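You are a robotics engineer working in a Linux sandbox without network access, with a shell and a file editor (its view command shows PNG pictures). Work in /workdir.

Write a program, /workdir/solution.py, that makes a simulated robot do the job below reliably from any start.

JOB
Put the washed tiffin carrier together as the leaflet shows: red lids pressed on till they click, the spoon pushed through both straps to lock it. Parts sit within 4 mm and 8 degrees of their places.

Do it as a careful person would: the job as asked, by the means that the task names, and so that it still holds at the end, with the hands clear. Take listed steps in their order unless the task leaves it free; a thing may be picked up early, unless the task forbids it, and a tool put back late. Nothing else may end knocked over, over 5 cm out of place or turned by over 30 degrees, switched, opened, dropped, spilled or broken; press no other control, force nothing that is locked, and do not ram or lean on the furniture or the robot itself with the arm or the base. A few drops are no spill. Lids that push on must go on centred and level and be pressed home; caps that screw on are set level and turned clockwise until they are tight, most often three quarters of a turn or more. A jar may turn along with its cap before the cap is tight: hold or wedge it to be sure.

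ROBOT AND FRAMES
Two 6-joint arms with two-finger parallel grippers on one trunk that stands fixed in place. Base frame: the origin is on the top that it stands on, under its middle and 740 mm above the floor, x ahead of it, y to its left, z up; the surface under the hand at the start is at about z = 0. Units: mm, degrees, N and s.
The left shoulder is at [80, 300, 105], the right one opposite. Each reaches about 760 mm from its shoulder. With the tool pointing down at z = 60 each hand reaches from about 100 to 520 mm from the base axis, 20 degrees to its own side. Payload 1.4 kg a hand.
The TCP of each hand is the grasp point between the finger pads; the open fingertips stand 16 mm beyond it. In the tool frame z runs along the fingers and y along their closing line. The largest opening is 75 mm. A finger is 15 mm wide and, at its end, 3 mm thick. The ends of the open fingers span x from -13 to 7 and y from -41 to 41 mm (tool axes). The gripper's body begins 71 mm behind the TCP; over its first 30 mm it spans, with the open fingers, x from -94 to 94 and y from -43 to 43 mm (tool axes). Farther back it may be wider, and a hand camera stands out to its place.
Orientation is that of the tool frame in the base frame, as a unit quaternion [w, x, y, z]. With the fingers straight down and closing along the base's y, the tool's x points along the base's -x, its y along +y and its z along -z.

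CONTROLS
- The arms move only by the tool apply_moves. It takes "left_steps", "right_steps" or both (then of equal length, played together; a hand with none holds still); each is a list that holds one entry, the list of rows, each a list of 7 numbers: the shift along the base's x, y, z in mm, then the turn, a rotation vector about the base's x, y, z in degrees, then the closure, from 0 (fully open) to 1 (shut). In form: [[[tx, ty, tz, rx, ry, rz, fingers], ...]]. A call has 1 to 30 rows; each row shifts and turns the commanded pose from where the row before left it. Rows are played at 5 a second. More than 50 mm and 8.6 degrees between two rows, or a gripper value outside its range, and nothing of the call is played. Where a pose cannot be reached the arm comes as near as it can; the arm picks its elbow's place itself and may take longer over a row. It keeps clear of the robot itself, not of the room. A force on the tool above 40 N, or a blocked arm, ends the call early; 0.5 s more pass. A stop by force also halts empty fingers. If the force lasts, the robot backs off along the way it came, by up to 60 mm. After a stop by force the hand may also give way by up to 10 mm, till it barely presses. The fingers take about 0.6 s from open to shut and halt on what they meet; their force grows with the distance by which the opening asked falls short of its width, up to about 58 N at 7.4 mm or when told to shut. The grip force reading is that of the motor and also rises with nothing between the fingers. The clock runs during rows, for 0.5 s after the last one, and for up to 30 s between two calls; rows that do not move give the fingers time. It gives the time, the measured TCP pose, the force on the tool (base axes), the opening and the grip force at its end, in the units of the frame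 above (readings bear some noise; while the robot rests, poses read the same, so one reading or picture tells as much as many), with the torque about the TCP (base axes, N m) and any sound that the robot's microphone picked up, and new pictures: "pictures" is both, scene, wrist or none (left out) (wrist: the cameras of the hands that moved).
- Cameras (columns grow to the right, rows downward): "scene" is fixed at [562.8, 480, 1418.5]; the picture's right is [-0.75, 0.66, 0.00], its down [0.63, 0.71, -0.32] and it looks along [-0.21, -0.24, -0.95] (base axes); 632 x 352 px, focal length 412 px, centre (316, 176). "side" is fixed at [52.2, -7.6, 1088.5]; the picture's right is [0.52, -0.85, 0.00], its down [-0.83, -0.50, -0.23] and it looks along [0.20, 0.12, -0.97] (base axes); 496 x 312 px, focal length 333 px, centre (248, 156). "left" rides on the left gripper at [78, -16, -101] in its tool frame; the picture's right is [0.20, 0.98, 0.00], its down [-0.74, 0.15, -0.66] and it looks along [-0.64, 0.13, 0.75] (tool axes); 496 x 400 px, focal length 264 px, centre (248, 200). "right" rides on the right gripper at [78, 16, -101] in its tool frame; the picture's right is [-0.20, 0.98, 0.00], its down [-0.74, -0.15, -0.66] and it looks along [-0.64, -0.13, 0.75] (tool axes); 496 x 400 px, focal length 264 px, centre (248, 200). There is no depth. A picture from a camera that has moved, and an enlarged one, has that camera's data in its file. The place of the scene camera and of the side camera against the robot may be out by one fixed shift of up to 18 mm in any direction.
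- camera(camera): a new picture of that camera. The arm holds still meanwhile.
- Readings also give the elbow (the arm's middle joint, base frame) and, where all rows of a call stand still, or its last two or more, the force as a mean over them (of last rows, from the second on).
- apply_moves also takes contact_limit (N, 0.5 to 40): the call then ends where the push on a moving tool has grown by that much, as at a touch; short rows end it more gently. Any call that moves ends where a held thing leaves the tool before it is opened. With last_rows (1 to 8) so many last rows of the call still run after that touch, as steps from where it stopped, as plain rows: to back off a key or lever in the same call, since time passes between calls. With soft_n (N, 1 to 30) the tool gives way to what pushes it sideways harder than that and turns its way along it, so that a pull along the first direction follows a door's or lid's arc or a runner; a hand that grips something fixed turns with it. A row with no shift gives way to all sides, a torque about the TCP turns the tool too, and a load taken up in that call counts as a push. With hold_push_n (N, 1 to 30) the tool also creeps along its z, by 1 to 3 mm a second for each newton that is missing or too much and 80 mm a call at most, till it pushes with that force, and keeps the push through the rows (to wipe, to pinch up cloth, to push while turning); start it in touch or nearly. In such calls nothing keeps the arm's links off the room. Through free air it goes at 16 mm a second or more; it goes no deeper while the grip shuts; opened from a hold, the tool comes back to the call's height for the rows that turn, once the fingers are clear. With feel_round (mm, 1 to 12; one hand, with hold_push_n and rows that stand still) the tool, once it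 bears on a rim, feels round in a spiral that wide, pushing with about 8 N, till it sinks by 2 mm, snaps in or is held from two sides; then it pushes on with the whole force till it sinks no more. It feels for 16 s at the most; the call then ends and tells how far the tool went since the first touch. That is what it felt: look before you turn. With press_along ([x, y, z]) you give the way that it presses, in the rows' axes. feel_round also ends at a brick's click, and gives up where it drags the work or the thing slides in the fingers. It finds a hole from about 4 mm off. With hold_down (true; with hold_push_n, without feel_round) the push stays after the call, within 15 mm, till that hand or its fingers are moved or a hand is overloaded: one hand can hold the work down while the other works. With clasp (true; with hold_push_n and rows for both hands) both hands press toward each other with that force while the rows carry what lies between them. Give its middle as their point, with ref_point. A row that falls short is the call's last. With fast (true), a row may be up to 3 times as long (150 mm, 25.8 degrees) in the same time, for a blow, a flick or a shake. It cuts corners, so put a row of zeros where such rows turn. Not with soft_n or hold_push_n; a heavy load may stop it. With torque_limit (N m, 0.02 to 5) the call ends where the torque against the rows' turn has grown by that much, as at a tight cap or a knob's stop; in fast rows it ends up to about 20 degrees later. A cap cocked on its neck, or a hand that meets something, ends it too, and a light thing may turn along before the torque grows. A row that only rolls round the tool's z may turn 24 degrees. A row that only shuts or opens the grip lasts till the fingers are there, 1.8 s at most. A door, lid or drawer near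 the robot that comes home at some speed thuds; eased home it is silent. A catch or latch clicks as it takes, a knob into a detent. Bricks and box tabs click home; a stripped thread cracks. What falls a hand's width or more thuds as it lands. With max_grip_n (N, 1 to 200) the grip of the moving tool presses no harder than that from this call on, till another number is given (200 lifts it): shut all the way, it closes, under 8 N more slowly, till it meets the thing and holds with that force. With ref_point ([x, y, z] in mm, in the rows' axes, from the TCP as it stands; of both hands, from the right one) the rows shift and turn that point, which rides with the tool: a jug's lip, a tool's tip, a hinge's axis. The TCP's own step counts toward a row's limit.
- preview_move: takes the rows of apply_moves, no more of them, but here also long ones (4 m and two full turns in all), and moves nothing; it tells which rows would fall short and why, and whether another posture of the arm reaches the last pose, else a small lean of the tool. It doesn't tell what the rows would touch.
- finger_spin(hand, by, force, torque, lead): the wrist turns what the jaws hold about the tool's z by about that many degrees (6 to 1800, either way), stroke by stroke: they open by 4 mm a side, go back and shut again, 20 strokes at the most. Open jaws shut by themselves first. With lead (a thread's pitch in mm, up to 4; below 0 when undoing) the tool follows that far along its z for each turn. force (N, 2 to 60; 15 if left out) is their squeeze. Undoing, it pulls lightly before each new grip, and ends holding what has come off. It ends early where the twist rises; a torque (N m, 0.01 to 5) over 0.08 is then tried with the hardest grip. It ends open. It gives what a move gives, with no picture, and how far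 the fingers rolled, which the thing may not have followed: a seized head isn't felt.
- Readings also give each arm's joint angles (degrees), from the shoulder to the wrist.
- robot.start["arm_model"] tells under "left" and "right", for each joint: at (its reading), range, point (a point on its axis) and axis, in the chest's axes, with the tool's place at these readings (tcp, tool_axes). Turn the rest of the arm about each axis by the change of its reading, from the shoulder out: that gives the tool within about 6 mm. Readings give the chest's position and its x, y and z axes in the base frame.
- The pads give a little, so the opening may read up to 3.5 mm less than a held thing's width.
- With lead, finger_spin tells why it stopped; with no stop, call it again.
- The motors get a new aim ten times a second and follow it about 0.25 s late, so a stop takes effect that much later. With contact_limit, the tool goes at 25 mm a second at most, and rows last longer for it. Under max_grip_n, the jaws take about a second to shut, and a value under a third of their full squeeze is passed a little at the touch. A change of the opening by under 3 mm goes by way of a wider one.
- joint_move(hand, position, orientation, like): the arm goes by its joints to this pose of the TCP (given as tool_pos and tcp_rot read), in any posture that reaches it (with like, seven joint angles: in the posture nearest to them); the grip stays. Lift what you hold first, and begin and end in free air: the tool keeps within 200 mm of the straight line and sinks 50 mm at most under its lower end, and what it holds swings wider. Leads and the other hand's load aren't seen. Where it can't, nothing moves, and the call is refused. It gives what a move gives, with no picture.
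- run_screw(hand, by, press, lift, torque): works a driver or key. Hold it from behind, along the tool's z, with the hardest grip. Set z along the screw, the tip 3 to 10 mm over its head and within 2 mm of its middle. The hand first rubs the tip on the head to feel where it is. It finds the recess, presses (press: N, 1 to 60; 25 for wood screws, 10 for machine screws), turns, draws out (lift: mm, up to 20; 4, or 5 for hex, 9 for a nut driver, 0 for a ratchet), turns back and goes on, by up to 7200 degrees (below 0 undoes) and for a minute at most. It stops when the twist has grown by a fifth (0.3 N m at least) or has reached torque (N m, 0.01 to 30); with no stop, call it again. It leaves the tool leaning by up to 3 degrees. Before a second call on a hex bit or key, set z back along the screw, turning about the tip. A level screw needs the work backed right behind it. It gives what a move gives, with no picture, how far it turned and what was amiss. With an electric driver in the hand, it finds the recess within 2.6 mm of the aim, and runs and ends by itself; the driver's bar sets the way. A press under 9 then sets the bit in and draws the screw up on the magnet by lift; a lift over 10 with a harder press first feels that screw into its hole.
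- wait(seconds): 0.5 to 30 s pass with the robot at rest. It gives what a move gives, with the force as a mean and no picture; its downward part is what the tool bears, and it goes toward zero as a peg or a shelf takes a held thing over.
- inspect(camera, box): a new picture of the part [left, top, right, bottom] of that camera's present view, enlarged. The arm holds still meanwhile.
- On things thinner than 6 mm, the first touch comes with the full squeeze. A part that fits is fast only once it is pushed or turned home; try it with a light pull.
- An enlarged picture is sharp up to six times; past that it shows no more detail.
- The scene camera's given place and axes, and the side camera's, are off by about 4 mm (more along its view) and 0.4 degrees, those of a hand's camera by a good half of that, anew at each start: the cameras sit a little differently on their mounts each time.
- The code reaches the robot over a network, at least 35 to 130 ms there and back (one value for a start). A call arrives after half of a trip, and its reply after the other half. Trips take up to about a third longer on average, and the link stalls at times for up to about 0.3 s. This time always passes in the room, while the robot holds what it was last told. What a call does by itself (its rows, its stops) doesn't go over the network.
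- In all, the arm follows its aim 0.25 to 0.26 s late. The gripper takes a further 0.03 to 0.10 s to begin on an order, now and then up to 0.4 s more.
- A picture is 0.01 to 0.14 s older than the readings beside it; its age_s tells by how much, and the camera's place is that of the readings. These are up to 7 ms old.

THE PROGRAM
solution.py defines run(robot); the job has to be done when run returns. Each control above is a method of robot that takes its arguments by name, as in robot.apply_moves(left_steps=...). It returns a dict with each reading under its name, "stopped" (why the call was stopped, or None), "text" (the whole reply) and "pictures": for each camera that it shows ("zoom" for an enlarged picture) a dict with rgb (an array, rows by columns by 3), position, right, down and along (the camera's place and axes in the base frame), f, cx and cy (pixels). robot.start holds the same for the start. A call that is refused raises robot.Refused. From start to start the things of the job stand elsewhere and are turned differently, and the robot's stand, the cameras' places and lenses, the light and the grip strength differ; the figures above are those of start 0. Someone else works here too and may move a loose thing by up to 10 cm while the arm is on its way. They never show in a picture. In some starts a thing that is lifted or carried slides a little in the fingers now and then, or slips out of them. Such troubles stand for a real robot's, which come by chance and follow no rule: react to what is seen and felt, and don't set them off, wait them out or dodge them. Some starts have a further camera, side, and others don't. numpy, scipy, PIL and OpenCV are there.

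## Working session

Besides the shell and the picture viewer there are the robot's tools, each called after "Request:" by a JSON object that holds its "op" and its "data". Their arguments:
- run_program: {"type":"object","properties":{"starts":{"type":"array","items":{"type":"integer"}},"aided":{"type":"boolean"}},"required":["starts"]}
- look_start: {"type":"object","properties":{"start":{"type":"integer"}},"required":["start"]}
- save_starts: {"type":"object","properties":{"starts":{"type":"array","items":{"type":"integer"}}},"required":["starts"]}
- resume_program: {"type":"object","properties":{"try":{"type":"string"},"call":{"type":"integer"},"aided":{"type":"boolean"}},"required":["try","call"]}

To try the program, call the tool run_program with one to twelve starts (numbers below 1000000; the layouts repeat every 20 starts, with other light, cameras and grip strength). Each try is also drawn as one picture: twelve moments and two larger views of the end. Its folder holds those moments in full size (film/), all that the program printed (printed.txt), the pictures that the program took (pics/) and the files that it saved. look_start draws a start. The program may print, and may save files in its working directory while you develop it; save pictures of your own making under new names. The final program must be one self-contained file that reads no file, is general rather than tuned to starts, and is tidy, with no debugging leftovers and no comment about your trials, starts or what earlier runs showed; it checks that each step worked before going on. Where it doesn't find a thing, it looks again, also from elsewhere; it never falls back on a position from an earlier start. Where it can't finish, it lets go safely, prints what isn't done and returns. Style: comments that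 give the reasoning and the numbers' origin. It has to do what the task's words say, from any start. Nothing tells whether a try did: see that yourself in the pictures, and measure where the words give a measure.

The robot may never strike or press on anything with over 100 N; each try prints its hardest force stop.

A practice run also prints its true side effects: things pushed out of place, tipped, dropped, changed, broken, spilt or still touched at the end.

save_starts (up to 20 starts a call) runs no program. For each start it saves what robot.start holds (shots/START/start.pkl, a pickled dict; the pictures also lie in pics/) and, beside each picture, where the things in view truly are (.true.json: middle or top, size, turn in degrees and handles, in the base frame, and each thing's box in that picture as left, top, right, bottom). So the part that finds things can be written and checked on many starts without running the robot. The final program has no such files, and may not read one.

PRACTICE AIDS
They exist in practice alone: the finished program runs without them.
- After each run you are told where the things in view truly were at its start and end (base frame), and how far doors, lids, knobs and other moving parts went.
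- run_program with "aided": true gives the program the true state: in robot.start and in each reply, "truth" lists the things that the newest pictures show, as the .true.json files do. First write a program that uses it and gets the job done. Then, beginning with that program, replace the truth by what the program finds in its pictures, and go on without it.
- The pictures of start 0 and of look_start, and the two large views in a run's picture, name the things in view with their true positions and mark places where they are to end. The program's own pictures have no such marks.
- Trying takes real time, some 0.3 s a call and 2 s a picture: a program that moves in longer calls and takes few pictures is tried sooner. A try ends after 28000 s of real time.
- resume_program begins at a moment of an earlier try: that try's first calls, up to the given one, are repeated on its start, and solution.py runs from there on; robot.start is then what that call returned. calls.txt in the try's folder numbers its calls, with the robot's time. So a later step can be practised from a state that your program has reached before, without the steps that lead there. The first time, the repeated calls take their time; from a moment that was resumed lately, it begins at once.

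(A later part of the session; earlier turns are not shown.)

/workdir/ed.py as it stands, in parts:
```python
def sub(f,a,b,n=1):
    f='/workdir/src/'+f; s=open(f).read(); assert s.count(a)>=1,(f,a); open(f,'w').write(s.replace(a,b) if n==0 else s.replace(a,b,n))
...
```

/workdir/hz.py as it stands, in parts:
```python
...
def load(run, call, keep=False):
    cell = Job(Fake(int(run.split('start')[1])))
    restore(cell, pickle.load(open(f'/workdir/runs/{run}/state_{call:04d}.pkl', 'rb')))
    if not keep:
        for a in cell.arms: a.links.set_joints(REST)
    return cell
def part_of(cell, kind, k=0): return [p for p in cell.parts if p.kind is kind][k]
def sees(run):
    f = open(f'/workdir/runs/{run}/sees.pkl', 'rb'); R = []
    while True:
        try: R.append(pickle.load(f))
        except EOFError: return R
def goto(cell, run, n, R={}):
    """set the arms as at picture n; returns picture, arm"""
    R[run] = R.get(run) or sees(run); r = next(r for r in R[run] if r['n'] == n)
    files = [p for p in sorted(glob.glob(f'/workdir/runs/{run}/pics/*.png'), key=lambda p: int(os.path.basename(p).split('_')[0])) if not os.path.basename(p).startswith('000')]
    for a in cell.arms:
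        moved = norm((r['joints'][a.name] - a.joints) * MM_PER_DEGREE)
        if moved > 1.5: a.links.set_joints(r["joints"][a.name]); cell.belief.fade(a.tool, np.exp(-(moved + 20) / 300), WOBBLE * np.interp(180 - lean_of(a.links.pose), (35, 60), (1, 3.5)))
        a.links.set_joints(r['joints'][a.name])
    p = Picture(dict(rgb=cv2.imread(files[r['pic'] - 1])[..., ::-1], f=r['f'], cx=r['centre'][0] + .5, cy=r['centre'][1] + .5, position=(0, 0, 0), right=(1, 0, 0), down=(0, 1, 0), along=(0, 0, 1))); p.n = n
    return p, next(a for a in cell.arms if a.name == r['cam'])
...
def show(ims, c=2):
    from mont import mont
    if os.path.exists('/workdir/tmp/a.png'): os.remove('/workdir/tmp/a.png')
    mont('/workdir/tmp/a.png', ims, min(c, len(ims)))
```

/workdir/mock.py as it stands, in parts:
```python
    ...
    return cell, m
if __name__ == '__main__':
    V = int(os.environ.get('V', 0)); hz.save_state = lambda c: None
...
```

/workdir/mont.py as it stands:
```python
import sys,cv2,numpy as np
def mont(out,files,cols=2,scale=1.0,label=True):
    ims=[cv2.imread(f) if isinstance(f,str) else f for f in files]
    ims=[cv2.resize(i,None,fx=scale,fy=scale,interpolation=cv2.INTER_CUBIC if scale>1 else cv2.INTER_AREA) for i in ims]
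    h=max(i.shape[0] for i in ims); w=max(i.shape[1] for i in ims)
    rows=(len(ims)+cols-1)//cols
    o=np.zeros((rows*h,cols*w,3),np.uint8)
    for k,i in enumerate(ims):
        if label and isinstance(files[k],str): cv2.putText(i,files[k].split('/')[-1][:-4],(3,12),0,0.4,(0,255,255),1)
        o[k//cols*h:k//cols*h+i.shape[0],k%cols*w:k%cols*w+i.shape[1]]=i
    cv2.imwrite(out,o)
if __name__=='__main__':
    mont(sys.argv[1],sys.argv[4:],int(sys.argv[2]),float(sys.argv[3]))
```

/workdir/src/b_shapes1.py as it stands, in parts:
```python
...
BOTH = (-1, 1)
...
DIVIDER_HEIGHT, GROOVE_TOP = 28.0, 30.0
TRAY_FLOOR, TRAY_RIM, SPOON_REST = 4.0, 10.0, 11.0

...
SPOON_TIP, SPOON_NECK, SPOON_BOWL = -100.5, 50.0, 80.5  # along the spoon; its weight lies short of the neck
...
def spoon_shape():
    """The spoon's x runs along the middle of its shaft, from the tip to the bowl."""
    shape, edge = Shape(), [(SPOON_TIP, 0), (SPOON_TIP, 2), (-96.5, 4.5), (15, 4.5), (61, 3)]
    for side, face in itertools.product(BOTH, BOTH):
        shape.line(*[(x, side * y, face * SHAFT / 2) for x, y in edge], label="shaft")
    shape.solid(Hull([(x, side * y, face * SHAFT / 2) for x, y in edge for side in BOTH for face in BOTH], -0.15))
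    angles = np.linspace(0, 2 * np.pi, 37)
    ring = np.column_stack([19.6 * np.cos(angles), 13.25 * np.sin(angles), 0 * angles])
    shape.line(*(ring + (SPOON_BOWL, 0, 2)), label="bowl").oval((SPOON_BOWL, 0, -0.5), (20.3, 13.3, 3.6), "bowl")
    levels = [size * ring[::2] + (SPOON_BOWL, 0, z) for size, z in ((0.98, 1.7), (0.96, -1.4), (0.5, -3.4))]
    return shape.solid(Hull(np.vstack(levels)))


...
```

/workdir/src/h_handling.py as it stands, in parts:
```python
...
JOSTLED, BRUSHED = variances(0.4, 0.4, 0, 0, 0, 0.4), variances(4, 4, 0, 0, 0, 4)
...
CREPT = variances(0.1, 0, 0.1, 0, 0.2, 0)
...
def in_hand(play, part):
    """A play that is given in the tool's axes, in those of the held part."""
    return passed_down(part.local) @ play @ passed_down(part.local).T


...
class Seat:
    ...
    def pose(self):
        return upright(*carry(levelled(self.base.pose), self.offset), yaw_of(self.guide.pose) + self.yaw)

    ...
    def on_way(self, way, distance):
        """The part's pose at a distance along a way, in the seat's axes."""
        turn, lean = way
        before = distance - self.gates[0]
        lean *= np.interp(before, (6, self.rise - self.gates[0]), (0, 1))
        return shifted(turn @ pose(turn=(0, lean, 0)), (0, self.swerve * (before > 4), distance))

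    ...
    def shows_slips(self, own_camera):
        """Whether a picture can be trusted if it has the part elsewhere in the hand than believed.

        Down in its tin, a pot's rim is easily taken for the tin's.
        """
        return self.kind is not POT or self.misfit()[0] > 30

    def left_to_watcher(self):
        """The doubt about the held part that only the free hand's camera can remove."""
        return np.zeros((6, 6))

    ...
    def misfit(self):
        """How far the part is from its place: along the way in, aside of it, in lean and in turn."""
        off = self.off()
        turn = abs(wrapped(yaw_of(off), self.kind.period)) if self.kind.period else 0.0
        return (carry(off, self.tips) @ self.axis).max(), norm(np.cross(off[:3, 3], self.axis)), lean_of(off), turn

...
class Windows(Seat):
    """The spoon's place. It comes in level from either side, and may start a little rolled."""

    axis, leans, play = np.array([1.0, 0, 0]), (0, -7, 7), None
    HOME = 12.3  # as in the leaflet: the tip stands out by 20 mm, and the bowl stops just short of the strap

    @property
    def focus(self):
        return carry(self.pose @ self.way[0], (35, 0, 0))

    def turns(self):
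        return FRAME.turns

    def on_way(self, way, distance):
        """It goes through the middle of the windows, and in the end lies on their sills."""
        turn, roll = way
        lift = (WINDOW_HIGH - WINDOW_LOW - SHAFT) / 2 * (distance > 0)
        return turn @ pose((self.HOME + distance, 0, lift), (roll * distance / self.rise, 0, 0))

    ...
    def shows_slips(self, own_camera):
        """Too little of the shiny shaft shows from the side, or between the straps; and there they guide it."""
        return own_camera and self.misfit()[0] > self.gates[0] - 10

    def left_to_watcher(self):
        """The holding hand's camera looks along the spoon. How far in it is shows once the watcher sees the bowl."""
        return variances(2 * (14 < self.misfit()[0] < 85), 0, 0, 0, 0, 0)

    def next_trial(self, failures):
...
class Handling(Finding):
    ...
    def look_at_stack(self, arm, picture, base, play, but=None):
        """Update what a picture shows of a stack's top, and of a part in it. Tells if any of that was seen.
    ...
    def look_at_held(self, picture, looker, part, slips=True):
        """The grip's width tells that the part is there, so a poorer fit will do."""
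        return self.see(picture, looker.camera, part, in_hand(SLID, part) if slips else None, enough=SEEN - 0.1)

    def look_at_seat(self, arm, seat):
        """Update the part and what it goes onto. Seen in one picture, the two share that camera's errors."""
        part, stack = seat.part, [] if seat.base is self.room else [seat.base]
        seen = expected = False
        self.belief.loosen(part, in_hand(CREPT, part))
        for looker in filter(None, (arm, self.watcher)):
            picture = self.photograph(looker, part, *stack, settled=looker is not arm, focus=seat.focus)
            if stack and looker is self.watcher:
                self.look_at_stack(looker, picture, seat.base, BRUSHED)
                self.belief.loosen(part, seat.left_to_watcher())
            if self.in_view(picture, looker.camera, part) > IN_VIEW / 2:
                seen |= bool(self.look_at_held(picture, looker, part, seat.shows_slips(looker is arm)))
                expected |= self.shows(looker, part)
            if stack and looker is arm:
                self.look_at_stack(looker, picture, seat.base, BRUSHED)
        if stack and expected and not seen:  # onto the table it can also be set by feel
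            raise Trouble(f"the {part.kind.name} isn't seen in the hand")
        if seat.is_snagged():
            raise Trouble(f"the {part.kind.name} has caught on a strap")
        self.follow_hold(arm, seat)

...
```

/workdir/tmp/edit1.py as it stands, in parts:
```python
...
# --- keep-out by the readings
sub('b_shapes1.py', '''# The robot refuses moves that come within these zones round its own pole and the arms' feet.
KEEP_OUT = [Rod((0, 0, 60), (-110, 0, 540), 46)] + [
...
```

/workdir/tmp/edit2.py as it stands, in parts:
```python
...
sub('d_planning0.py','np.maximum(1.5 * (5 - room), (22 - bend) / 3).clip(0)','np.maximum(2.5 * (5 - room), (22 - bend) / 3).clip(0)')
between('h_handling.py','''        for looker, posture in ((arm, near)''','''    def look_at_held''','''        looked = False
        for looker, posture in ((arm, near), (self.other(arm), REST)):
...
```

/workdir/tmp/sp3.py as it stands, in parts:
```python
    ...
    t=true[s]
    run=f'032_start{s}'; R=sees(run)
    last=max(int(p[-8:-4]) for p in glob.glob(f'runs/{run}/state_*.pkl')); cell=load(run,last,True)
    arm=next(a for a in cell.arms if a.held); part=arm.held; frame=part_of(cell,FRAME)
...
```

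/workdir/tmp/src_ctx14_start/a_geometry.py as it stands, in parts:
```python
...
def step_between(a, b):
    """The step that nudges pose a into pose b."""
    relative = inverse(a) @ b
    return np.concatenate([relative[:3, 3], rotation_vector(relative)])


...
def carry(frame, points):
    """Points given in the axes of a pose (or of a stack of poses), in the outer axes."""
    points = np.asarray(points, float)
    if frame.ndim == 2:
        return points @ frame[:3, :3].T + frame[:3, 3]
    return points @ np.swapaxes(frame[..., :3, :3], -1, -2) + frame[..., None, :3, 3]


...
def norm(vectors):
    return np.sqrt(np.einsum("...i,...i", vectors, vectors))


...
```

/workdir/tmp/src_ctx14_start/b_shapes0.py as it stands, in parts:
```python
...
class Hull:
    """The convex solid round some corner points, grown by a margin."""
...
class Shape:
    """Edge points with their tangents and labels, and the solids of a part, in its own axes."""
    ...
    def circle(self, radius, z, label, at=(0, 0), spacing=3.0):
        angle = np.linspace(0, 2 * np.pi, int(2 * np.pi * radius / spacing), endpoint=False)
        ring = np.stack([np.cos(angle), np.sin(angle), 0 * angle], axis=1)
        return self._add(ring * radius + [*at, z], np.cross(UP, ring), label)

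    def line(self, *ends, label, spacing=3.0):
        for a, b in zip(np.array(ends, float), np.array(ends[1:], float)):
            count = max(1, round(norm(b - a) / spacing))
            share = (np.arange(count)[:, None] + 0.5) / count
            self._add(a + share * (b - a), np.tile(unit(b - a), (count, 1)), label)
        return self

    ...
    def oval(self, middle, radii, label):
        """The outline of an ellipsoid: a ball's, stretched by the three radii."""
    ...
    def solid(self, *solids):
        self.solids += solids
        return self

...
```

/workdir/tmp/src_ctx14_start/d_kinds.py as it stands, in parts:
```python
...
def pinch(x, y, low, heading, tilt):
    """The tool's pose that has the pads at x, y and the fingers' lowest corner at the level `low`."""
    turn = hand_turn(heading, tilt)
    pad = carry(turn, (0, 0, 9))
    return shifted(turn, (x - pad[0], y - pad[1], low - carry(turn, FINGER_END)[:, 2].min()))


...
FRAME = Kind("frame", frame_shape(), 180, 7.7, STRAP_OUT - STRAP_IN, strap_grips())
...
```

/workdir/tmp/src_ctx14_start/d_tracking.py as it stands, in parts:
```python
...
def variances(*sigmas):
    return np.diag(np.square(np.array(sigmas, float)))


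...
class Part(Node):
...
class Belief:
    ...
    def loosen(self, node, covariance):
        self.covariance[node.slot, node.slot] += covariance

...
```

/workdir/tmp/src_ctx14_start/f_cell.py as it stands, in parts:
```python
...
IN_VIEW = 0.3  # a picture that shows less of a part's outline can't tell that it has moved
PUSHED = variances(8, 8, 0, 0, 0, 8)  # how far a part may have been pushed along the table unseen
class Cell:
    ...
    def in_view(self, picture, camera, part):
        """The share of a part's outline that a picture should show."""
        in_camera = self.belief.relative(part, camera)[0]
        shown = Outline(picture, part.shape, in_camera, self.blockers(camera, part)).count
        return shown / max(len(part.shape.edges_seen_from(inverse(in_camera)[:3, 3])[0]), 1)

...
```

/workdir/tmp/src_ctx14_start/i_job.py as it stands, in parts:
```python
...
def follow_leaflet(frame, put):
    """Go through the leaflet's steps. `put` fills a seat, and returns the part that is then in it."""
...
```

```bash
cd /workdir; cat src/e_arm.py | sed -n 1,87p; sed -n 1,110p src/b_shapes0.py | grep -n "class\|def " ; sed -n 110,217p src/b_shapes0.py
```

```text
# ======================================================================================
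# The arms
# ======================================================================================

WIDE_OPEN = 75.0
# Upright over its foot, an arm hides little from the cameras and is out of the other's way.
REST = np.array([0.0, -15, 50, 25, 90, 0])
FOLDED = np.array([0.0, -32, 100, 62, 90, 0])  # the same for an arm that holds a part, which stays low
WOBBLE = np.array([0.6, 0.6, 0.6, 0.2, 0.2, 0.2])  # what fixed joint offsets leave unexplained (mm, degrees)
STICKING = np.array([0.1, 0.2, 0.2, 0.5, 0.5, 0.5])  # degrees by which friction holds each joint back
MOST_SAG = 12.0  # mm; more than the arm gives under its own weight and a part's


class Trouble(Exception):
    """A step didn't go as planned."""


class Lost(Trouble):
    """A part isn't where it was believed to be."""

    def __init__(self, part):
        super().__init__(f"the {part.kind.name} isn't where it was")
        self.part = part


class Missing(Exception):
    """A part can't be found at all."""


class Arm:
    """One arm: what it reads, what it was last told (`aim`), and what the filter makes of it."""

    def __init__(self, name, belief, reply):
        self.name, self.side, self.belief = name, SIDE[name], belief
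        # The readings are off most at the wrist: the tool is said to lie 2 to 6 degrees from them.
        self.links = belief.add(Links(self.side, self.joints_in(reply)), 0.6, 0.6, 0.6, 3.5, 1.6, 2.5, 3, 3, 3, 0.7, 0.7)
        self.tool = belief.add(Node(self.links, np.eye(4)), *WOBBLE)
        self.camera = belief.add(Node(self.tool, camera_mount(self.side)), 1.3, 1.3, 2.8, 0.2, 0.2, 0.2)
        self.aim, self.sag, self.opening, self.held = self.joints, np.zeros(6), WIDE_OPEN, None
        self.shunned = []
        self.note(reply)

    @property
    def joints(self):
        return self.links.joints

    def joints_in(self, reply):
        """The tool's pose is read more finely than the joint angles, so these are worked out from it."""
        w, x, y, z = reply[f"{self.name}_tcp_rot"]
        joints = joints_for(self.side, pose(reply[f"{self.name}_tool_pos"], Rotation.from_quat([x, y, z, w]).as_matrix()))
        listed = np.delete(reply[f"{self.name}_joint angles"], 2)
        return joints if np.abs(joints - listed).max() < 1.5 else listed

    def note(self, reply):
        joints = self.joints_in(reply)
        moved = norm((joints - self.joints) * MM_PER_DEGREE)
        self.links.set_joints(joints)
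        if moved > 1.5:
            # The offsets are learnt with the fingers pointing down, and hold less well far from that.
            tilt = 180 - lean_of(self.links.pose)
            self.belief.fade(self.tool, np.exp(-(moved + 20) / 300), WOBBLE * np.interp(tilt, (35, 60), (1, 3.5)))
        self.width = reply[f"{self.name}_grip_width"]
        self.force = np.array(reply[f"{self.name}_contact_force"])

    def joints_to(self, tool):
        """The readings at which the tool truly has this pose."""
        return joints_for(self.side, inverse(self.links.mount) @ tool @ inverse(self.tool.local)) - self.links.offsets

    def miss(self, tool, point):
        """How far a point of the tool is from where this pose has it, and the turn that is missing."""
        here = self.tool.pose
        return carry(tool, point) - carry(here, point), rotation_vector(tool[:3, :3] @ here[:3, :3].T)

    def swing(self, change):
        """How far a small change of the joints takes the hand; a degree of turn counts as 4 mm."""
        return norm(step_between(*tool_pose(self.side, np.array([self.joints, self.joints + change]))) * (1, 1, 1, 4, 4, 4))

    def fingers(self):
        return [Placed(FINGERS[s], self.tool.pose @ pose((0, s * self.width / 2, 0))) for s in BOTH]

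    def rods(self):
        rods = link_rods(self.side, self.joints + self.links.offsets)
        return [Rod(*carry(self.links.mount, [a, b]), radius) for a, b, radius in rods]

    def solids(self):
        return self.rods() + self.fingers() + [Placed(PALMS[self.side], self.tool.pose)]
7:def corners(xs, ys, zs):
11:def bounds_of(points, margin=0.0):
15:def segment_gap(points, a, b):
21:class Tube:
24:    def __init__(self, radius, low, high, floor=False, roof=False, at=(0, 0)):
29:    def distance(self, points):
36:    def hides(self, points, eye):
55:class Hull:
58:    def __init__(self, points, margin=0.0):
63:    def distance(self, points):
68:    def hides(self, points, eye):
77:class Rod:
80:    def __init__(self, a, b, radius):
84:    def distance(self, points):
87:    def hides(self, points, eye):
94:class Placed:
97:    def __init__(self, solid, frame):
101:    def distance(self, points):
104:    def hides(self, points, eye):
108:class Shape:

    def __init__(self, *solids):
        self.points, self.tangents = np.zeros((0, 3)), np.zeros((0, 3))
        self.labels = np.zeros(0, "U8")
        self.solids, self.contours = list(solids), []

    def _add(self, points, tangents, label):
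        self.points = np.vstack([self.points, points])
        self.tangents = np.vstack([self.tangents, tangents])
        self.labels = np.append(self.labels, [label] * len(points))
        return self

    def circle(self, radius, z, label, at=(0, 0), spacing=3.0):
        angle = np.linspace(0, 2 * np.pi, int(2 * np.pi * radius / spacing), endpoint=False)
        ring = np.stack([np.cos(angle), np.sin(angle), 0 * angle], axis=1)
        return self._add(ring * radius + [*at, z], np.cross(UP, ring), label)

    def line(self, *ends, label, spacing=3.0):
        for a, b in zip(np.array(ends, float), np.array(ends[1:], float)):
            count = max(1, round(norm(b - a) / spacing))
            share = (np.arange(count)[:, None] + 0.5) / count
            self._add(a + share * (b - a), np.tile(unit(b - a), (count, 1)), label)
        return self

    def block(self, xs, ys, zs, label, spacing=3.0, shortest=4.0):
        """A box with those of its edges that are long enough to be seen as lines."""
        for a, b in itertools.combinations(corners(xs, ys, zs), 2):
            if (a != b).sum() == 1 and norm(b - a) >= shortest:
                self.line(a, b, label=label, spacing=spacing)
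        return self.box(xs, ys, zs)

    def box(self, xs, ys, zs):
        """A solid box, a trifle small so that it doesn't hide the edges that lie on it."""
        return self.solid(Hull(corners(xs, ys, zs), -0.15))

    def flank(self, a, b, radius, label, spacing=3.0):
        """The two outlines of a round bar from a to b; where they lie depends on the eye."""
        a, b = np.array(a, float), np.array(b, float)
        axis = unit(b - a)

        def draw(shape, eye):
            toward = (eye - a) - axis * ((eye - a) @ axis)
            share = radius / max(norm(toward), 1.01 * radius)
            for side in (-1, 1):
                out = radius * (share * unit(toward) + side * np.sqrt(1 - share ** 2) * np.cross(axis, unit(toward)))
                shape.line(a + out, b + out, label=label, spacing=spacing)

        self.contours.append(draw)
        return self

    def oval(self, middle, radii, label):
        """The outline of an ellipsoid: a ball's, stretched by the three radii."""
        angle, middle, radii = np.linspace(0, 2 * np.pi, 37)[:, None], np.array(middle), np.array(radii)

        def draw(shape, eye):
            eye = (eye - middle) / radii
            u, v = np.linalg.svd([eye])[2][1:]
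            ring = eye / (eye @ eye) + np.sqrt(max(1 - 1 / (eye @ eye), 0.01)) * (np.cos(angle) * u + np.sin(angle) * v)
            shape.line(*(middle + ring * radii), label=label)

        self.contours.append(draw)
        return self

    def solid(self, *solids):
        self.solids += solids
        return self

    def include(self, other, frame=np.eye(4)):
        """Take in the fixed edges and the solids of another shape that stands at this pose."""
        self.points = np.vstack([self.points, carry(frame, other.points)])
        self.tangents = np.vstack([self.tangents, other.tangents @ frame[:3, :3].T])
        self.labels = np.append(self.labels, other.labels)
        return self.solid(Placed(other, frame)) if other.solids else self

    def bounds(self):
        return bounds_of(np.vstack([solid.bounds for solid in self.solids]))

    def distance(self, points):
        return functools.reduce(np.minimum, (solid.distance(points) for solid in self.solids))

    def hides(self, points, eye):
        hidden = np.zeros(len(points), bool)
        for solid in self.solids:
            hidden[~hidden] = solid.hides(points[~hidden], eye)
        return hidden

    def edges_seen_from(self, eye):
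        seen = Shape()._add(self.points, self.tangents, "")
        seen.labels = self.labels
        for draw in self.contours:
            draw(seen, eye)
        keep = ~self.hides(seen.points, eye)
        return seen.points[keep], seen.tangents[keep], seen.labels[keep]


def balls_round(solid, slack):
    """Balls (x, y, z, radius) that cover a solid and stand out of it by about `slack`."""
    axes = [np.linspace(low, high, int((high - low) / slack * 1.5) + 2) for low, high in solid.bounds.T]
    grid = np.stack(np.meshgrid(*axes), axis=-1).reshape(-1, 3)
    depth = -solid.distance(grid)
    order = np.argsort(-depth)[:(depth > -slack / 3).sum()]
    grid, depth, balls = grid[order], depth[order], []
    while len(grid):
        balls.append([*grid[0], depth[0] + slack])
        left = norm(grid - grid[0]) > depth[0] + 1.4 * slack
        grid, depth = grid[left], depth[left]
    return np.array(balls)
```

```bash
cd /workdir; cat > tmp/bowl.py <<'E'
import sys; sys.path.insert(0,'/workdir')
from hz import *
ims=[];ims2=[]
for run,n in [(a.split(':')[0],int(a.split(':')[1])) for a in sys.argv[1:]]:
    run='032_start'+run; R=sees(run); r=[r for r in R if r['n']==n and r['kind']=='spoon'][0]
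    files=[p for p in sorted(glob.glob(f'runs/{run}/pics/*.png'),key=lambda p:int(os.path.basename(p).split('_')[0])) if not os.path.basename(p).startswith('000')]
    im=cv2.imread(files[r['pic']-1]); c=carry(r['found'],(78,0,0)); x,y=(r['centre']+r['f']*c[:2]/c[2]).astype(int); rad=int(r['f']*30/c[2])
    im=cv2.copyMakeBorder(im,rad,rad,rad,rad,0)[y:y+2*rad,x:x+2*rad]; s=400/(2*rad); im=cv2.resize(im,(400,400),interpolation=cv2.INTER_CUBIC); cv2.putText(im,f'{run[-2:]} {n}',(3,14),0,.5,(0,255,255)); ims.append(im.copy())
    for p,m in zip(r['pixels']-(x-rad,y-rad),r['matched']): cv2.circle(im,tuple((((p+.5)*s-.5)*16).round().astype(int).tolist()),24,(0,255,0) if m>.5 else (0,0,255),-1,cv2.LINE_AA,4)
    ims2.append(im)
from mont import mont
os.remove('tmp/a.png'); mont('tmp/a.png',ims+ims2,len(ims))
E
grep -E "see.*spoon" runs/032_start73/log.txt | sed -n 1,14p | cut -c1-120; python3 tmp/bowl.py 73:1247 73:1303 76:1159 75:1496 77:1100
```

```text
[1168 1429s]   see 1168 spoon: OK 0.97/0/177 [ 0.1 -0.3 -0.9 -0.  -0.   0.2] sd [2.8 1.5 5. ]
[1175 1435s]   see 1175 spoon: OK 0.97/1/190 [-0.4  0.1  0.3  0.  -0.1 -0.1] sd [0.7 0.7 1.4]
[1186 1446s]   see 1186 spoon: OK 0.92/2/85 [-1.9  0.2 -1.   0.2  0.6  0. ] sd [1.6 0.5 1.1]
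[1189 1451s]   see 1189 spoon: OK 0.91/7/85 [-0.6  0.4 -1.2  0.5  1.1  0.3] sd [0.4 0.2 1. ]
[1195 1457s]   see 1195 spoon: OK 0.96/6/85 [-0.2  0.5 -0.1  0.4  0.1 -0.1] sd [0.3 0.2 0.9]
[1206 1467s]   see 1206 spoon: OK 0.91/1/192 [ 0.7 -0.7 -0.5  0.  -0.  -0.1] sd [2.3 2.3 0.8]
[1210 1471s]   see 1210 spoon: OK 0.87/2/218 [ 0.7 -0.1 -1.  -0.  -0.   0. ] sd [0.9 0.9 0.9]
[1215 1475s]   see 1215 spoon: OK 0.82/2/216 0.87/1/216 [-0.6  0.4 -0.1  0.1 -0.3 -0.1] sd [0.8 0.7 0.8]
[1224 1484s]   see 1224 spoon: OK 0.86/7/182 [-2.6  0.5 -0.9  0.2 -2.  -0.1] sd [1.6 3.9 2.5]
[1231 1500s]   see 1231 spoon: OK 0.83/6/177 0.83/0/178 [-0.6 -0.2 -0.6 -0.2 -0.4  0.2] sd [1.  0.2 0.6]
[1232 1500s]   see 1232 spoon: OK 0.84/22/90 [-2.5  0.5 -2.  -0.5 -0.3 -0.1] sd [1.  1.1 0.5]
[1236 1505s]   see 1236 spoon: OK 0.82/1/177 0.83/0/180 [ 0.1 -0.1  0.1  0.2  0.   0.1] sd [0.5 0.1 0.4]
[1237 1505s]   see 1237 spoon: OK 0.88/5/105 [ 0.5  0.2 -0.4 -0.3 -0.4 -0. ] sd [0.6 0.8 0.4]
[1247 1514s]   see 1247 spoon: OK 0.83/1/180 0.83/0/184 [-0.  -0.1  0.1  0.   0.1  0. ] sd [0.4 0.1 0.4]
```

View /workdir/tmp/a.png

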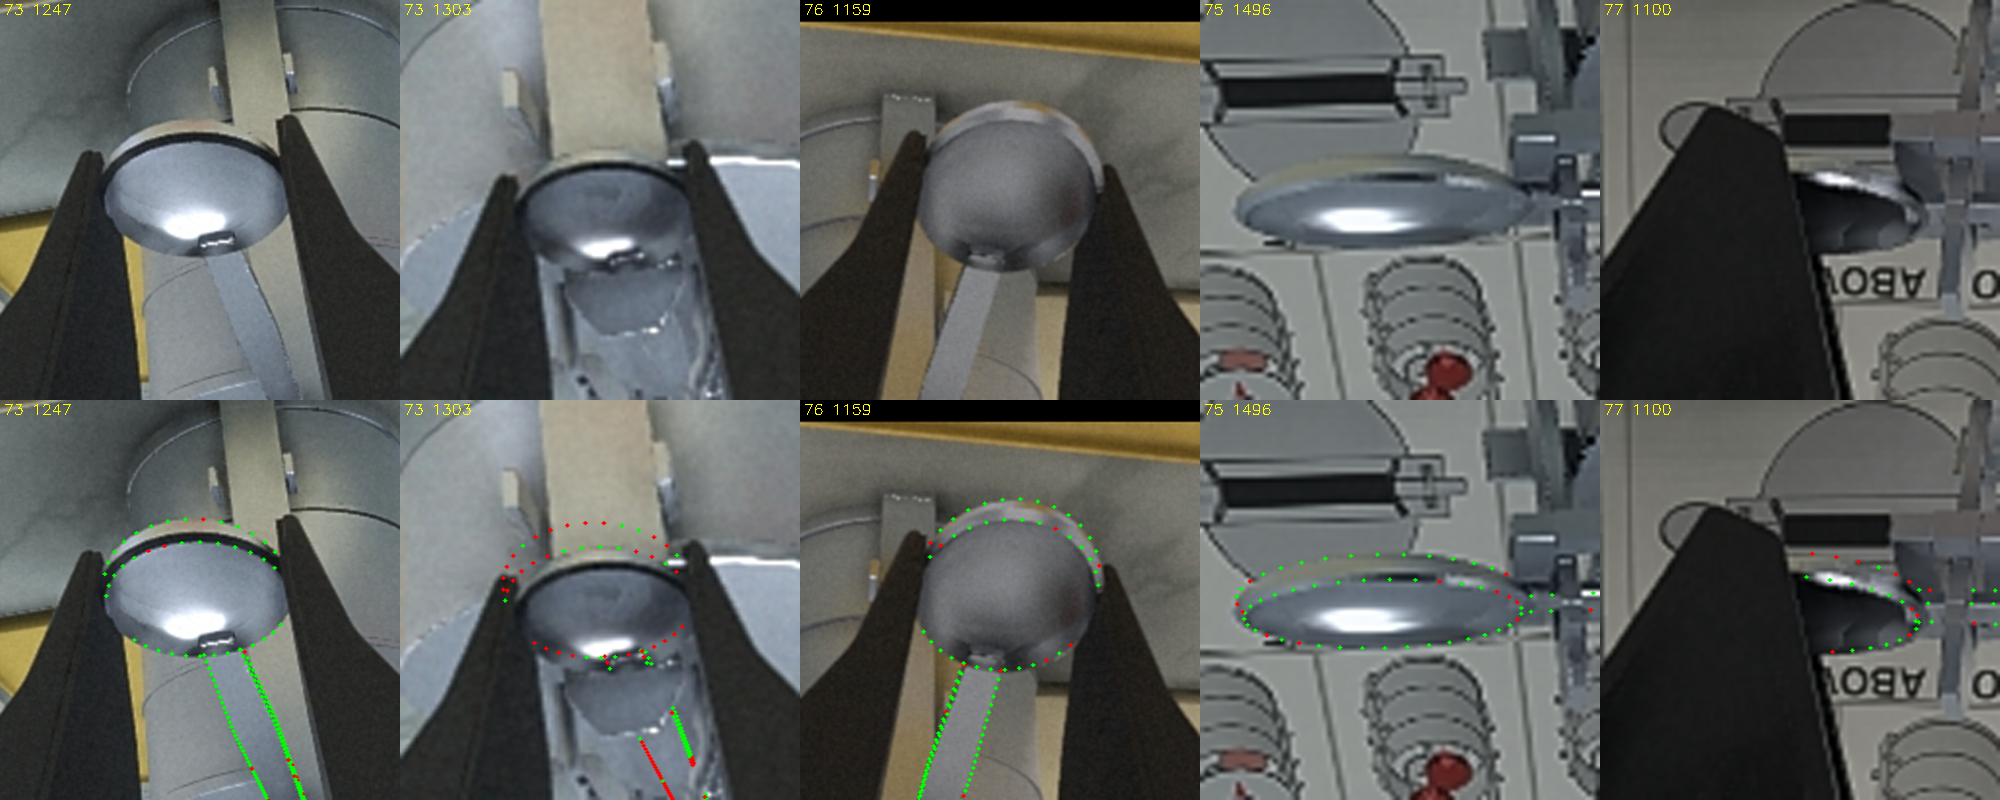

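```bash
cd /workdir; cat > tmp/sp5.py <<'E'
import sys; sys.path.insert(0,'/workdir')
import hz
from hz import *
hz.say=lambda *a:None
true=dict(zip(range(70,80),(13,14,11,8,13,12,13,13,13,14)))
def shape(dz,scale=1.0,th=2.0):
    shape, edge = Shape(), [(SPOON_TIP, 0), (SPOON_TIP, 2), (-96.5, 4.5), (15, 4.5), (61, 3)]
    for side, face in itertools.product(BOTH, BOTH):
        shape.line(*[(x, side * y, face * th / 2) for x, y in edge], label="shaft")
    shape.solid(Hull([(x, side * y, face * th / 2) for x, y in edge for side in BOTH for face in BOTH], -0.15))
    angles = np.linspace(0, 2 * np.pi, 37)
    ring = np.column_stack([19.6 * np.cos(angles), 13.25 * np.sin(angles), 0 * angles])*scale
    shape.line(*(ring + (SPOON_BOWL, 0, 2+dz)), label="bowl").oval((SPOON_BOWL, 0, -0.5+dz), (20.3*scale, 13.3*scale, 3.6), "bowl")
    levels = [size * ring[::2] + (SPOON_BOWL, 0, z+dz) for size, z in ((0.98, 1.7), (0.96, -1.4), (0.5, -3.4))]
    return shape.solid(Hull(np.vstack(levels)))
def replay(s,sh,loosen=None):
    t=true[s]; run=f'032_start{s}'; R=sees(run)
    last=max(int(p[-8:-4]) for p in glob.glob(f'runs/{run}/state_*.pkl')); cell=load(run,last,True)
    arm=next(a for a in cell.arms if a.held); part=arm.held; frame=part_of(cell,FRAME); part.shape=sh
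    R=[r for r in R if r['n']>last]; sp=[r for r in R if r['kind']=='spoon']
    w=[r for r in sp if r['cam']!=arm.name]; end=w[-1]; first=w[0]['n']-1
    seats=[]
    def put(seat): seats.append(seat); return Part(seat.kind,None,np.eye(4))
    follow_leaflet(frame,put); seat=seats[-1]; seat.part=part
    seat.choice=int(np.argmin([norm(step_between(seat.pose@seat.on_way(wy,0),end['pose'])) for wy in seat.ways])); 
    out=[]; own=[]; wat=[]
    for n in sorted({r['n'] for r in R if r['n']<=end['n']}):
        p,looker=goto(cell,run,n); kinds=[r['kind'] for r in R if r['n']==n]
        if n<first:
            if 'spoon' in kinds: cell.look_at_held(p,looker,part)
            else: cell.look_at_stack(looker,p,frame,PUSHED)
            continue
        if looker is arm: cell.belief.loosen(part,in_hand(CREPT,part))
        else:
            cell.look_at_stack(looker,p,frame,BRUSHED)
            if loosen: loosen(cell,arm,part,seat.misfit()[0])
        if cell.in_view(p,looker.camera,part)>IN_VIEW/2:
            f=cell.look_at_held(p,looker,part,seat.shows_slips(looker is arm)); (own if looker is arm else wat).append((f.support,f.surprise) if f else (0.45,10))
        if looker is arm: cell.look_at_stack(looker,p,frame,BRUSHED)
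        else: out.append(seat.misfit()[0])
    return out[-1]+12.3-t,*np.mean(own,0),*np.mean(wat,0)
def tool_loose(sd):
    def f(cell,arm,part,d):
        if d<90:
            a=part.local[:3,0]*sd; C=np.zeros((6,6)); C[:3,:3]=np.outer(a,a); cell.belief.loosen(arm.tool,C)
    return f
if __name__=='__main__':
  for code in sys.argv[1:]:
    r=np.array([replay(s,*eval(code)) for s in true]); print(code,'err',r[:,0].round(1),'mean %.1f sd %.1f'%(r[:,0].mean(),r[:,0].std()),'own/wat',r[:,1:].mean(0).round(3),flush=True)
E
time (python3 tmp/sp5.py "shape(0)," "shape(0.7)," "shape(1.4),"  > tmp/o1.txt 2>&1 & python3 tmp/sp5.py "shape(0,1,3)," "shape(0,0.98)," "shape(0),tool_loose(1.5)" > tmp/o2.txt 2>&1; wait); cat tmp/o1.txt tmp/o2.txt
```

```text
Still running in the background as job /tmp/bash_jobs.1000/1779aa7bbcf1 (pid 14612).
```

```bash
cd /workdir; cat tmp/o1.txt tmp/o2.txt
```

```text
shape(0), err [-2.   0.3 -4.6 -4.2 -0.1 -3.3 -1.4 -1.3 -1.4 -0.5] mean -1.8 sd 1.6 own/wat [0.64 3.25 0.79 3.52]
shape(0.7), err [-1.   0.1 -3.5 -3.3 -0.5 -1.  -1.5 -1.2 -1.1 -0.2] mean -1.3 sd 1.1 own/wat [0.64 3.2  0.8  3.52]
shape(1.4), err [-1.  -0.1 -2.2 -2.  -1.  -1.  -0.7 -1.2 -1.2 -0. ] mean -1.0 sd 0.7 own/wat [0.65 3.5  0.8  3.6 ]
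shape(0,1,3), err [-0.9 -3.4 -4.9 -5.8 -1.1 -0.9 -0.9 -1.3 -1.2 -0.8] mean -2.1 sd 1.8 own/wat [0.64 3.06 0.7  4.76]
shape(0,0.98), err [-1.5 -0.1 -4.1 -3.4 -0.2 -1.6 -1.  -1.6 -1.2 -0.6] mean -1.5 sd 1.2 own/wat [0.64 3.35 0.79 4.42]
shape(0),tool_loose(1.5) err [-0.9  0.2 -0.1 -1.2 -2.7 -0.4  1.1 -1.7 -1.1  0.1] mean -0.7 sd 1.0 own/wat [0.64 3.16 0.8  4.05]
```

```bash
cd /workdir; python3 - <<'E'
import json,glob
for s in (0,4,9):
    f=sorted(glob.glob(f'shots/{s}/**/*scene*.true.json',recursive=True))[0]; d=json.load(open(f))
    L=d if isinstance(d,list) else next(v for v in d.values() if isinstance(v,list))
    for x in L:
        if 'spoon' in x['name'] or 'rest' in x['name'] or (s==0 and 'tray' in x['name']): print(s,{k:v for k,v in x.items() if k not in('box',)})
E
sed -n 84,100p src/d_kinds.py; (python3 tmp/sp5.py "shape(2.0)," > tmp/o1.txt 2>&1 & python3 tmp/sp5.py "shape(1.2),tool_loose(0.8)" > tmp/o2.txt 2>&1; wait); cat tmp/o1.txt tmp/o2.txt
```

```text
0 {'name': 'locking spoon', 'centre': [235.0, -90.0, 14.0], 'size': [201.0, 27.0, 6.0], 'yaw': -90.0, 'tilt': 0, 'foot_top_z': [11.0, 17.0]}
4 {'name': 'locking spoon', 'centre': [185.0, -240.0, 14.0], 'size': [201.0, 27.0, 6.0], 'yaw': -90.0, 'tilt': 0, 'foot_top_z': [11.0, 17.0]}
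9 {'name': 'locking spoon', 'centre': [185.0, -240.0, 14.0], 'size': [201.0, 27.0, 6.0], 'yaw': -90.0, 'tilt': 0, 'foot_top_z': [11.0, 17.0]}


def spoon_grips():
    """Across the bowl, which stays outside the straps; from behind it, the camera looks along the shaft.

    Grips across the shaft serve to move it, the shallow ones where it lies flat on the table.
    """
    bowl = [(pinch(SPOON_BOWL + 2, 0, -6.5, heading, tilt), abs(tilt - 25) / 25 + extra)
            for heading, extra in ((180, 0), (0, 4)) for tilt in (-10, 0, 10, 18, 26, 34, 42)]
    return bowl + [(pinch(x, 0, low, heading, tilt), abs(x - 5) / 60 + abs(tilt) / 40 + extra) for x in (-45, -20, 5)
                   for heading in (0, 180) for low, tilt, extra in ((-5.5, 0, 0), (-5.5, 15, 0), (-6.5, 30, 0), (-2, 0, 1.5))]


# Hue, its spread (degrees) and least saturation.
RED, ORANGE, YELLOW, GREEN = (358, 14, 0.35), (23, 12, 0.35), (45, 12, 0.45), (125, 35, 0.25)

FRAME = Kind("frame", frame_shape(), 180, 7.7, STRAP_OUT - STRAP_IN, strap_grips())
shape(2.0), err [-0.9 -0.1 -2.6 -1.7 -1.  -0.9 -0.5 -0.9 -1.2  0.2] mean -1.0 sd 0.7 own/wat [0.64 4.15 0.79 4.26]
shape(1.2),tool_loose(0.8) err [-0.9 -0.1  0.1 -1.4 -0.9 -0.8 -0.8 -1.6 -1.2  0.3] mean -0.7 sd 0.6 own/wat [0.65 3.54 0.81 3.66]
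```

```bash
cd /workdir; cp -r src tmp/src_ctx15_start; python3 - <<'E'
from ed import *
sub('b_shapes1.py','TRAY_FLOOR, TRAY_RIM, SPOON_REST = 4.0, 10.0, 11.0','TRAY_FLOOR, TRAY_RIM, SPOON_REST = 4.0, 10.0, 10.5')
sub('b_shapes1.py','''(SPOON_BOWL, 0, 2)), label="bowl").oval((SPOON_BOWL, 0, -0.5), (20.3''','''(SPOON_BOWL, 0, 3.1)), label="bowl").oval((SPOON_BOWL, 0, 0.6), (20.3''')
sub('b_shapes1.py','((0.98, 1.7), (0.96, -1.4), (0.5, -3.4))','((0.98, 2.8), (0.96, -0.3), (0.5, -2.3))')
sub('d_kinds.py','pinch(SPOON_BOWL + 2, 0, -6.5, heading','pinch(SPOON_BOWL + 2, 0, -5.8, heading')
sub('h_handling.py','''"""The doubt about the held part that only the free hand's camera can remove."""''','''"""The doubt about the holding hand's pose that only the free hand's camera can remove."""''')
sub('h_handling.py','''        return variances(2 * (14 < self.misfit()[0] < 85), 0, 0, 0, 0, 0)
''','''        along = np.append(self.hold[:3, 0], np.zeros(3)) * 0.8 * (self.misfit()[0] < 90)
        return np.outer(along, along)
''')
sub('h_handling.py','self.belief.loosen(part, seat.left_to_watcher())','self.belief.loosen(arm.tool, seat.left_to_watcher())')
sub('h_handling.py','''    axis, leans, play = np.array([1.0, 0, 0]), (0, -7, 7), None
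''','''    axis, leans, play = np.array([1.0, 0, 0]), (0, -7, 7), None
    depth = 8.0  # where its tip catches, the wrist gives by 3 mm; and its length is seen only to 2 mm
''')
E
grep -c "" runs/*/log.txt | awk -F: '$2>1200' | wc -l; grep -h -i -E "TROUBLE" runs/0{25,26,27,30,32}*/log.txt | sed -E 's/^\[[0-9]+ [0-9]+s\] //; s/[0-9.]+ mm/N mm/' | sort | uniq -c | sort -rn | head -40; sed -n 40,94p src/f_cell.py
```

```text
27
     30 TROUBLE the long divider isn't where it was
     18 TROUBLE the pot isn't where it was
     14 TROUBLE the spoon sticks on its way in
     10 TROUBLE the fingers met something on their way to the red lid
      8 TROUBLE there is no place to put the spoon down
      8 TROUBLE the short divider isn't where it was
      8 TROUBLE the long divider sits badly in the hand
      8 TROUBLE the flat lid isn't seen in the hand
      8 TROUBLE the fingers met something on their way to the pot
      8 TROUBLE the fingers met something on their way to the handle
      8     raise trouble
      7 TROUBLE the right hand was stopped as it rose: right hand out of reach, approached as far as the arm can
      7 TROUBLE the red lid isn't where it was
      6 TROUBLE the spoon isn't seen in the hand
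      5 TROUBLE the right hand doesn't get to where it is sent
      5 TROUBLE the long divider has slid too far in the hand
      4 TROUBLE the spoon sits badly in the hand
      4 TROUBLE the left hand doesn't get to where it is sent
      3 TROUBLE the long divider sticks on its way in
      3 TROUBLE the long divider doesn't sit right
      3 TROUBLE the left arm was stopped on its way: left hand out of reach, approached as far as the arm can
      3 TROUBLE the frame isn't where it was
      2 TROUBLE the pot doesn't sit right
      2 TROUBLE the handle isn't seen in the hand
      2 TROUBLE the fingers met something on their way to the long divider
      2 TROUBLE the deep tin isn't where it was
      2 TROUBLE the deep tin isn't seen in the hand
      2 <run_path>.Trouble: the spoon isn't seen in the hand
      2     raise Trouble(f"the {part.kind.name} isn't seen in the hand")
      2     raise Trouble(f"the fingers met something on their way to the {part.kind.name}")
      1 TROUBLE the two-well tin sits badly in the hand
      1 TROUBLE the two-well tin isn't where it was
      1 TROUBLE the two-well tin has slid too far in the hand
      1 TROUBLE the two-well tin has caught on a strap
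      1 TROUBLE the two-well tin doesn't go into its place
      1 TROUBLE the spoon isn't where it was
      1 TROUBLE the spoon doesn't sit right
      1 TROUBLE the short divider isn't seen in the hand
      1 TROUBLE the short divider has slid too far in the hand
      1 TROUBLE the short divider doesn't go into its place

    def reach(self, arm, opening, without=(), load=None, extra=(), alone=False):
        """`alone` plans as if the other arm were at rest."""
        solids = self.solids([arm.tool, *without]) + list(extra) + ([] if alone else self.other(arm).solids())
        return Reach(arm.side, arm.links.offsets, arm.links.mount, solids, opening, load, arm.shunned)

    def reach_on_the_way(self, arm, alone=False):
        load = None
        if arm.held:
            load = np.column_stack([carry(arm.held.local, arm.held.kind.balls[:, :3]), arm.held.kind.balls[:, 3]])
        return self.reach(arm, max(arm.width, arm.opening), load=load, alone=alone)

    # ---- moving

    def play(self, arm, postures, **options):
        """Command these postures one after the other, a row each. Returns what went amiss, if anything did."""
        closure = float(np.clip(1 - arm.opening / WIDE_OPEN, 0, 1))
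        # What a row asks beyond a joint's limit is dropped without a word, and the rows after it would be off.
        postures = np.clip(postures, JOINT_LOW + (0.3, 0.3, -4, 0.3, 0.3, 0.3), JOINT_HIGH - 0.3)
        tools = tool_pose(arm.side, np.array([arm.aim, *postures]))
        turns = rotation_vector(tools[1:, :3, :3] @ np.swapaxes(tools[:-1, :3, :3], 1, 2))
        rows = [[*step, closure] for step in np.hstack([np.diff(tools[:, :3, 3], axis=0), turns]).round(4).tolist()]
        for first in range(0, len(rows), 30):
            try:
                reply = self.robot.apply_moves(**{f"{arm.name}_steps": [rows[first:first + 30]]}, **options)
            except self.robot.Refused as refusal:
                raise Trouble(f"the robot refused a move: {refusal}")
            self.note(reply)
            stopped = reply["stopped"] or next((key for key in reply if "out of reach" in key), None)
            amiss = stopped or next((key for key in reply if "leant on" in key), None)
            # After a stop the rows count from where the arm is.
            arm.aim = arm.joints if stopped else postures[:first + 30][-1]
            if stopped and arm.held:
                self.pause()  # if the part has slipped out, the fingers need a moment to show it
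            if arm.held and not arm.held.kind.fills(arm.width):
                part, arm.held = arm.held, None
                self.belief.hand_over(part, None)
                raise Lost(part)
            if amiss:
                arm.shunned.append(arm.joints)
                return amiss

    def pause(self):
        self.note(self.robot.wait(seconds=0.5))

    def set_opening(self, arm, opening):
        arm.opening = min(opening, WIDE_OPEN)
        self.play(arm, [arm.aim, arm.aim])

    def travel(self, arm, goal):
        """Go to a posture by a free way."""
        if norm((goal - arm.joints) * MM_PER_DEGREE) < 15:
            return
        reach = self.reach_on_the_way(arm)
        reach.obstacles = Obstacles(reach.obstacles.solids + [Hull(corners((-2e3, 2e3), (-2e3, 2e3), (-9, CLUTTER - ROOMY)))])
```

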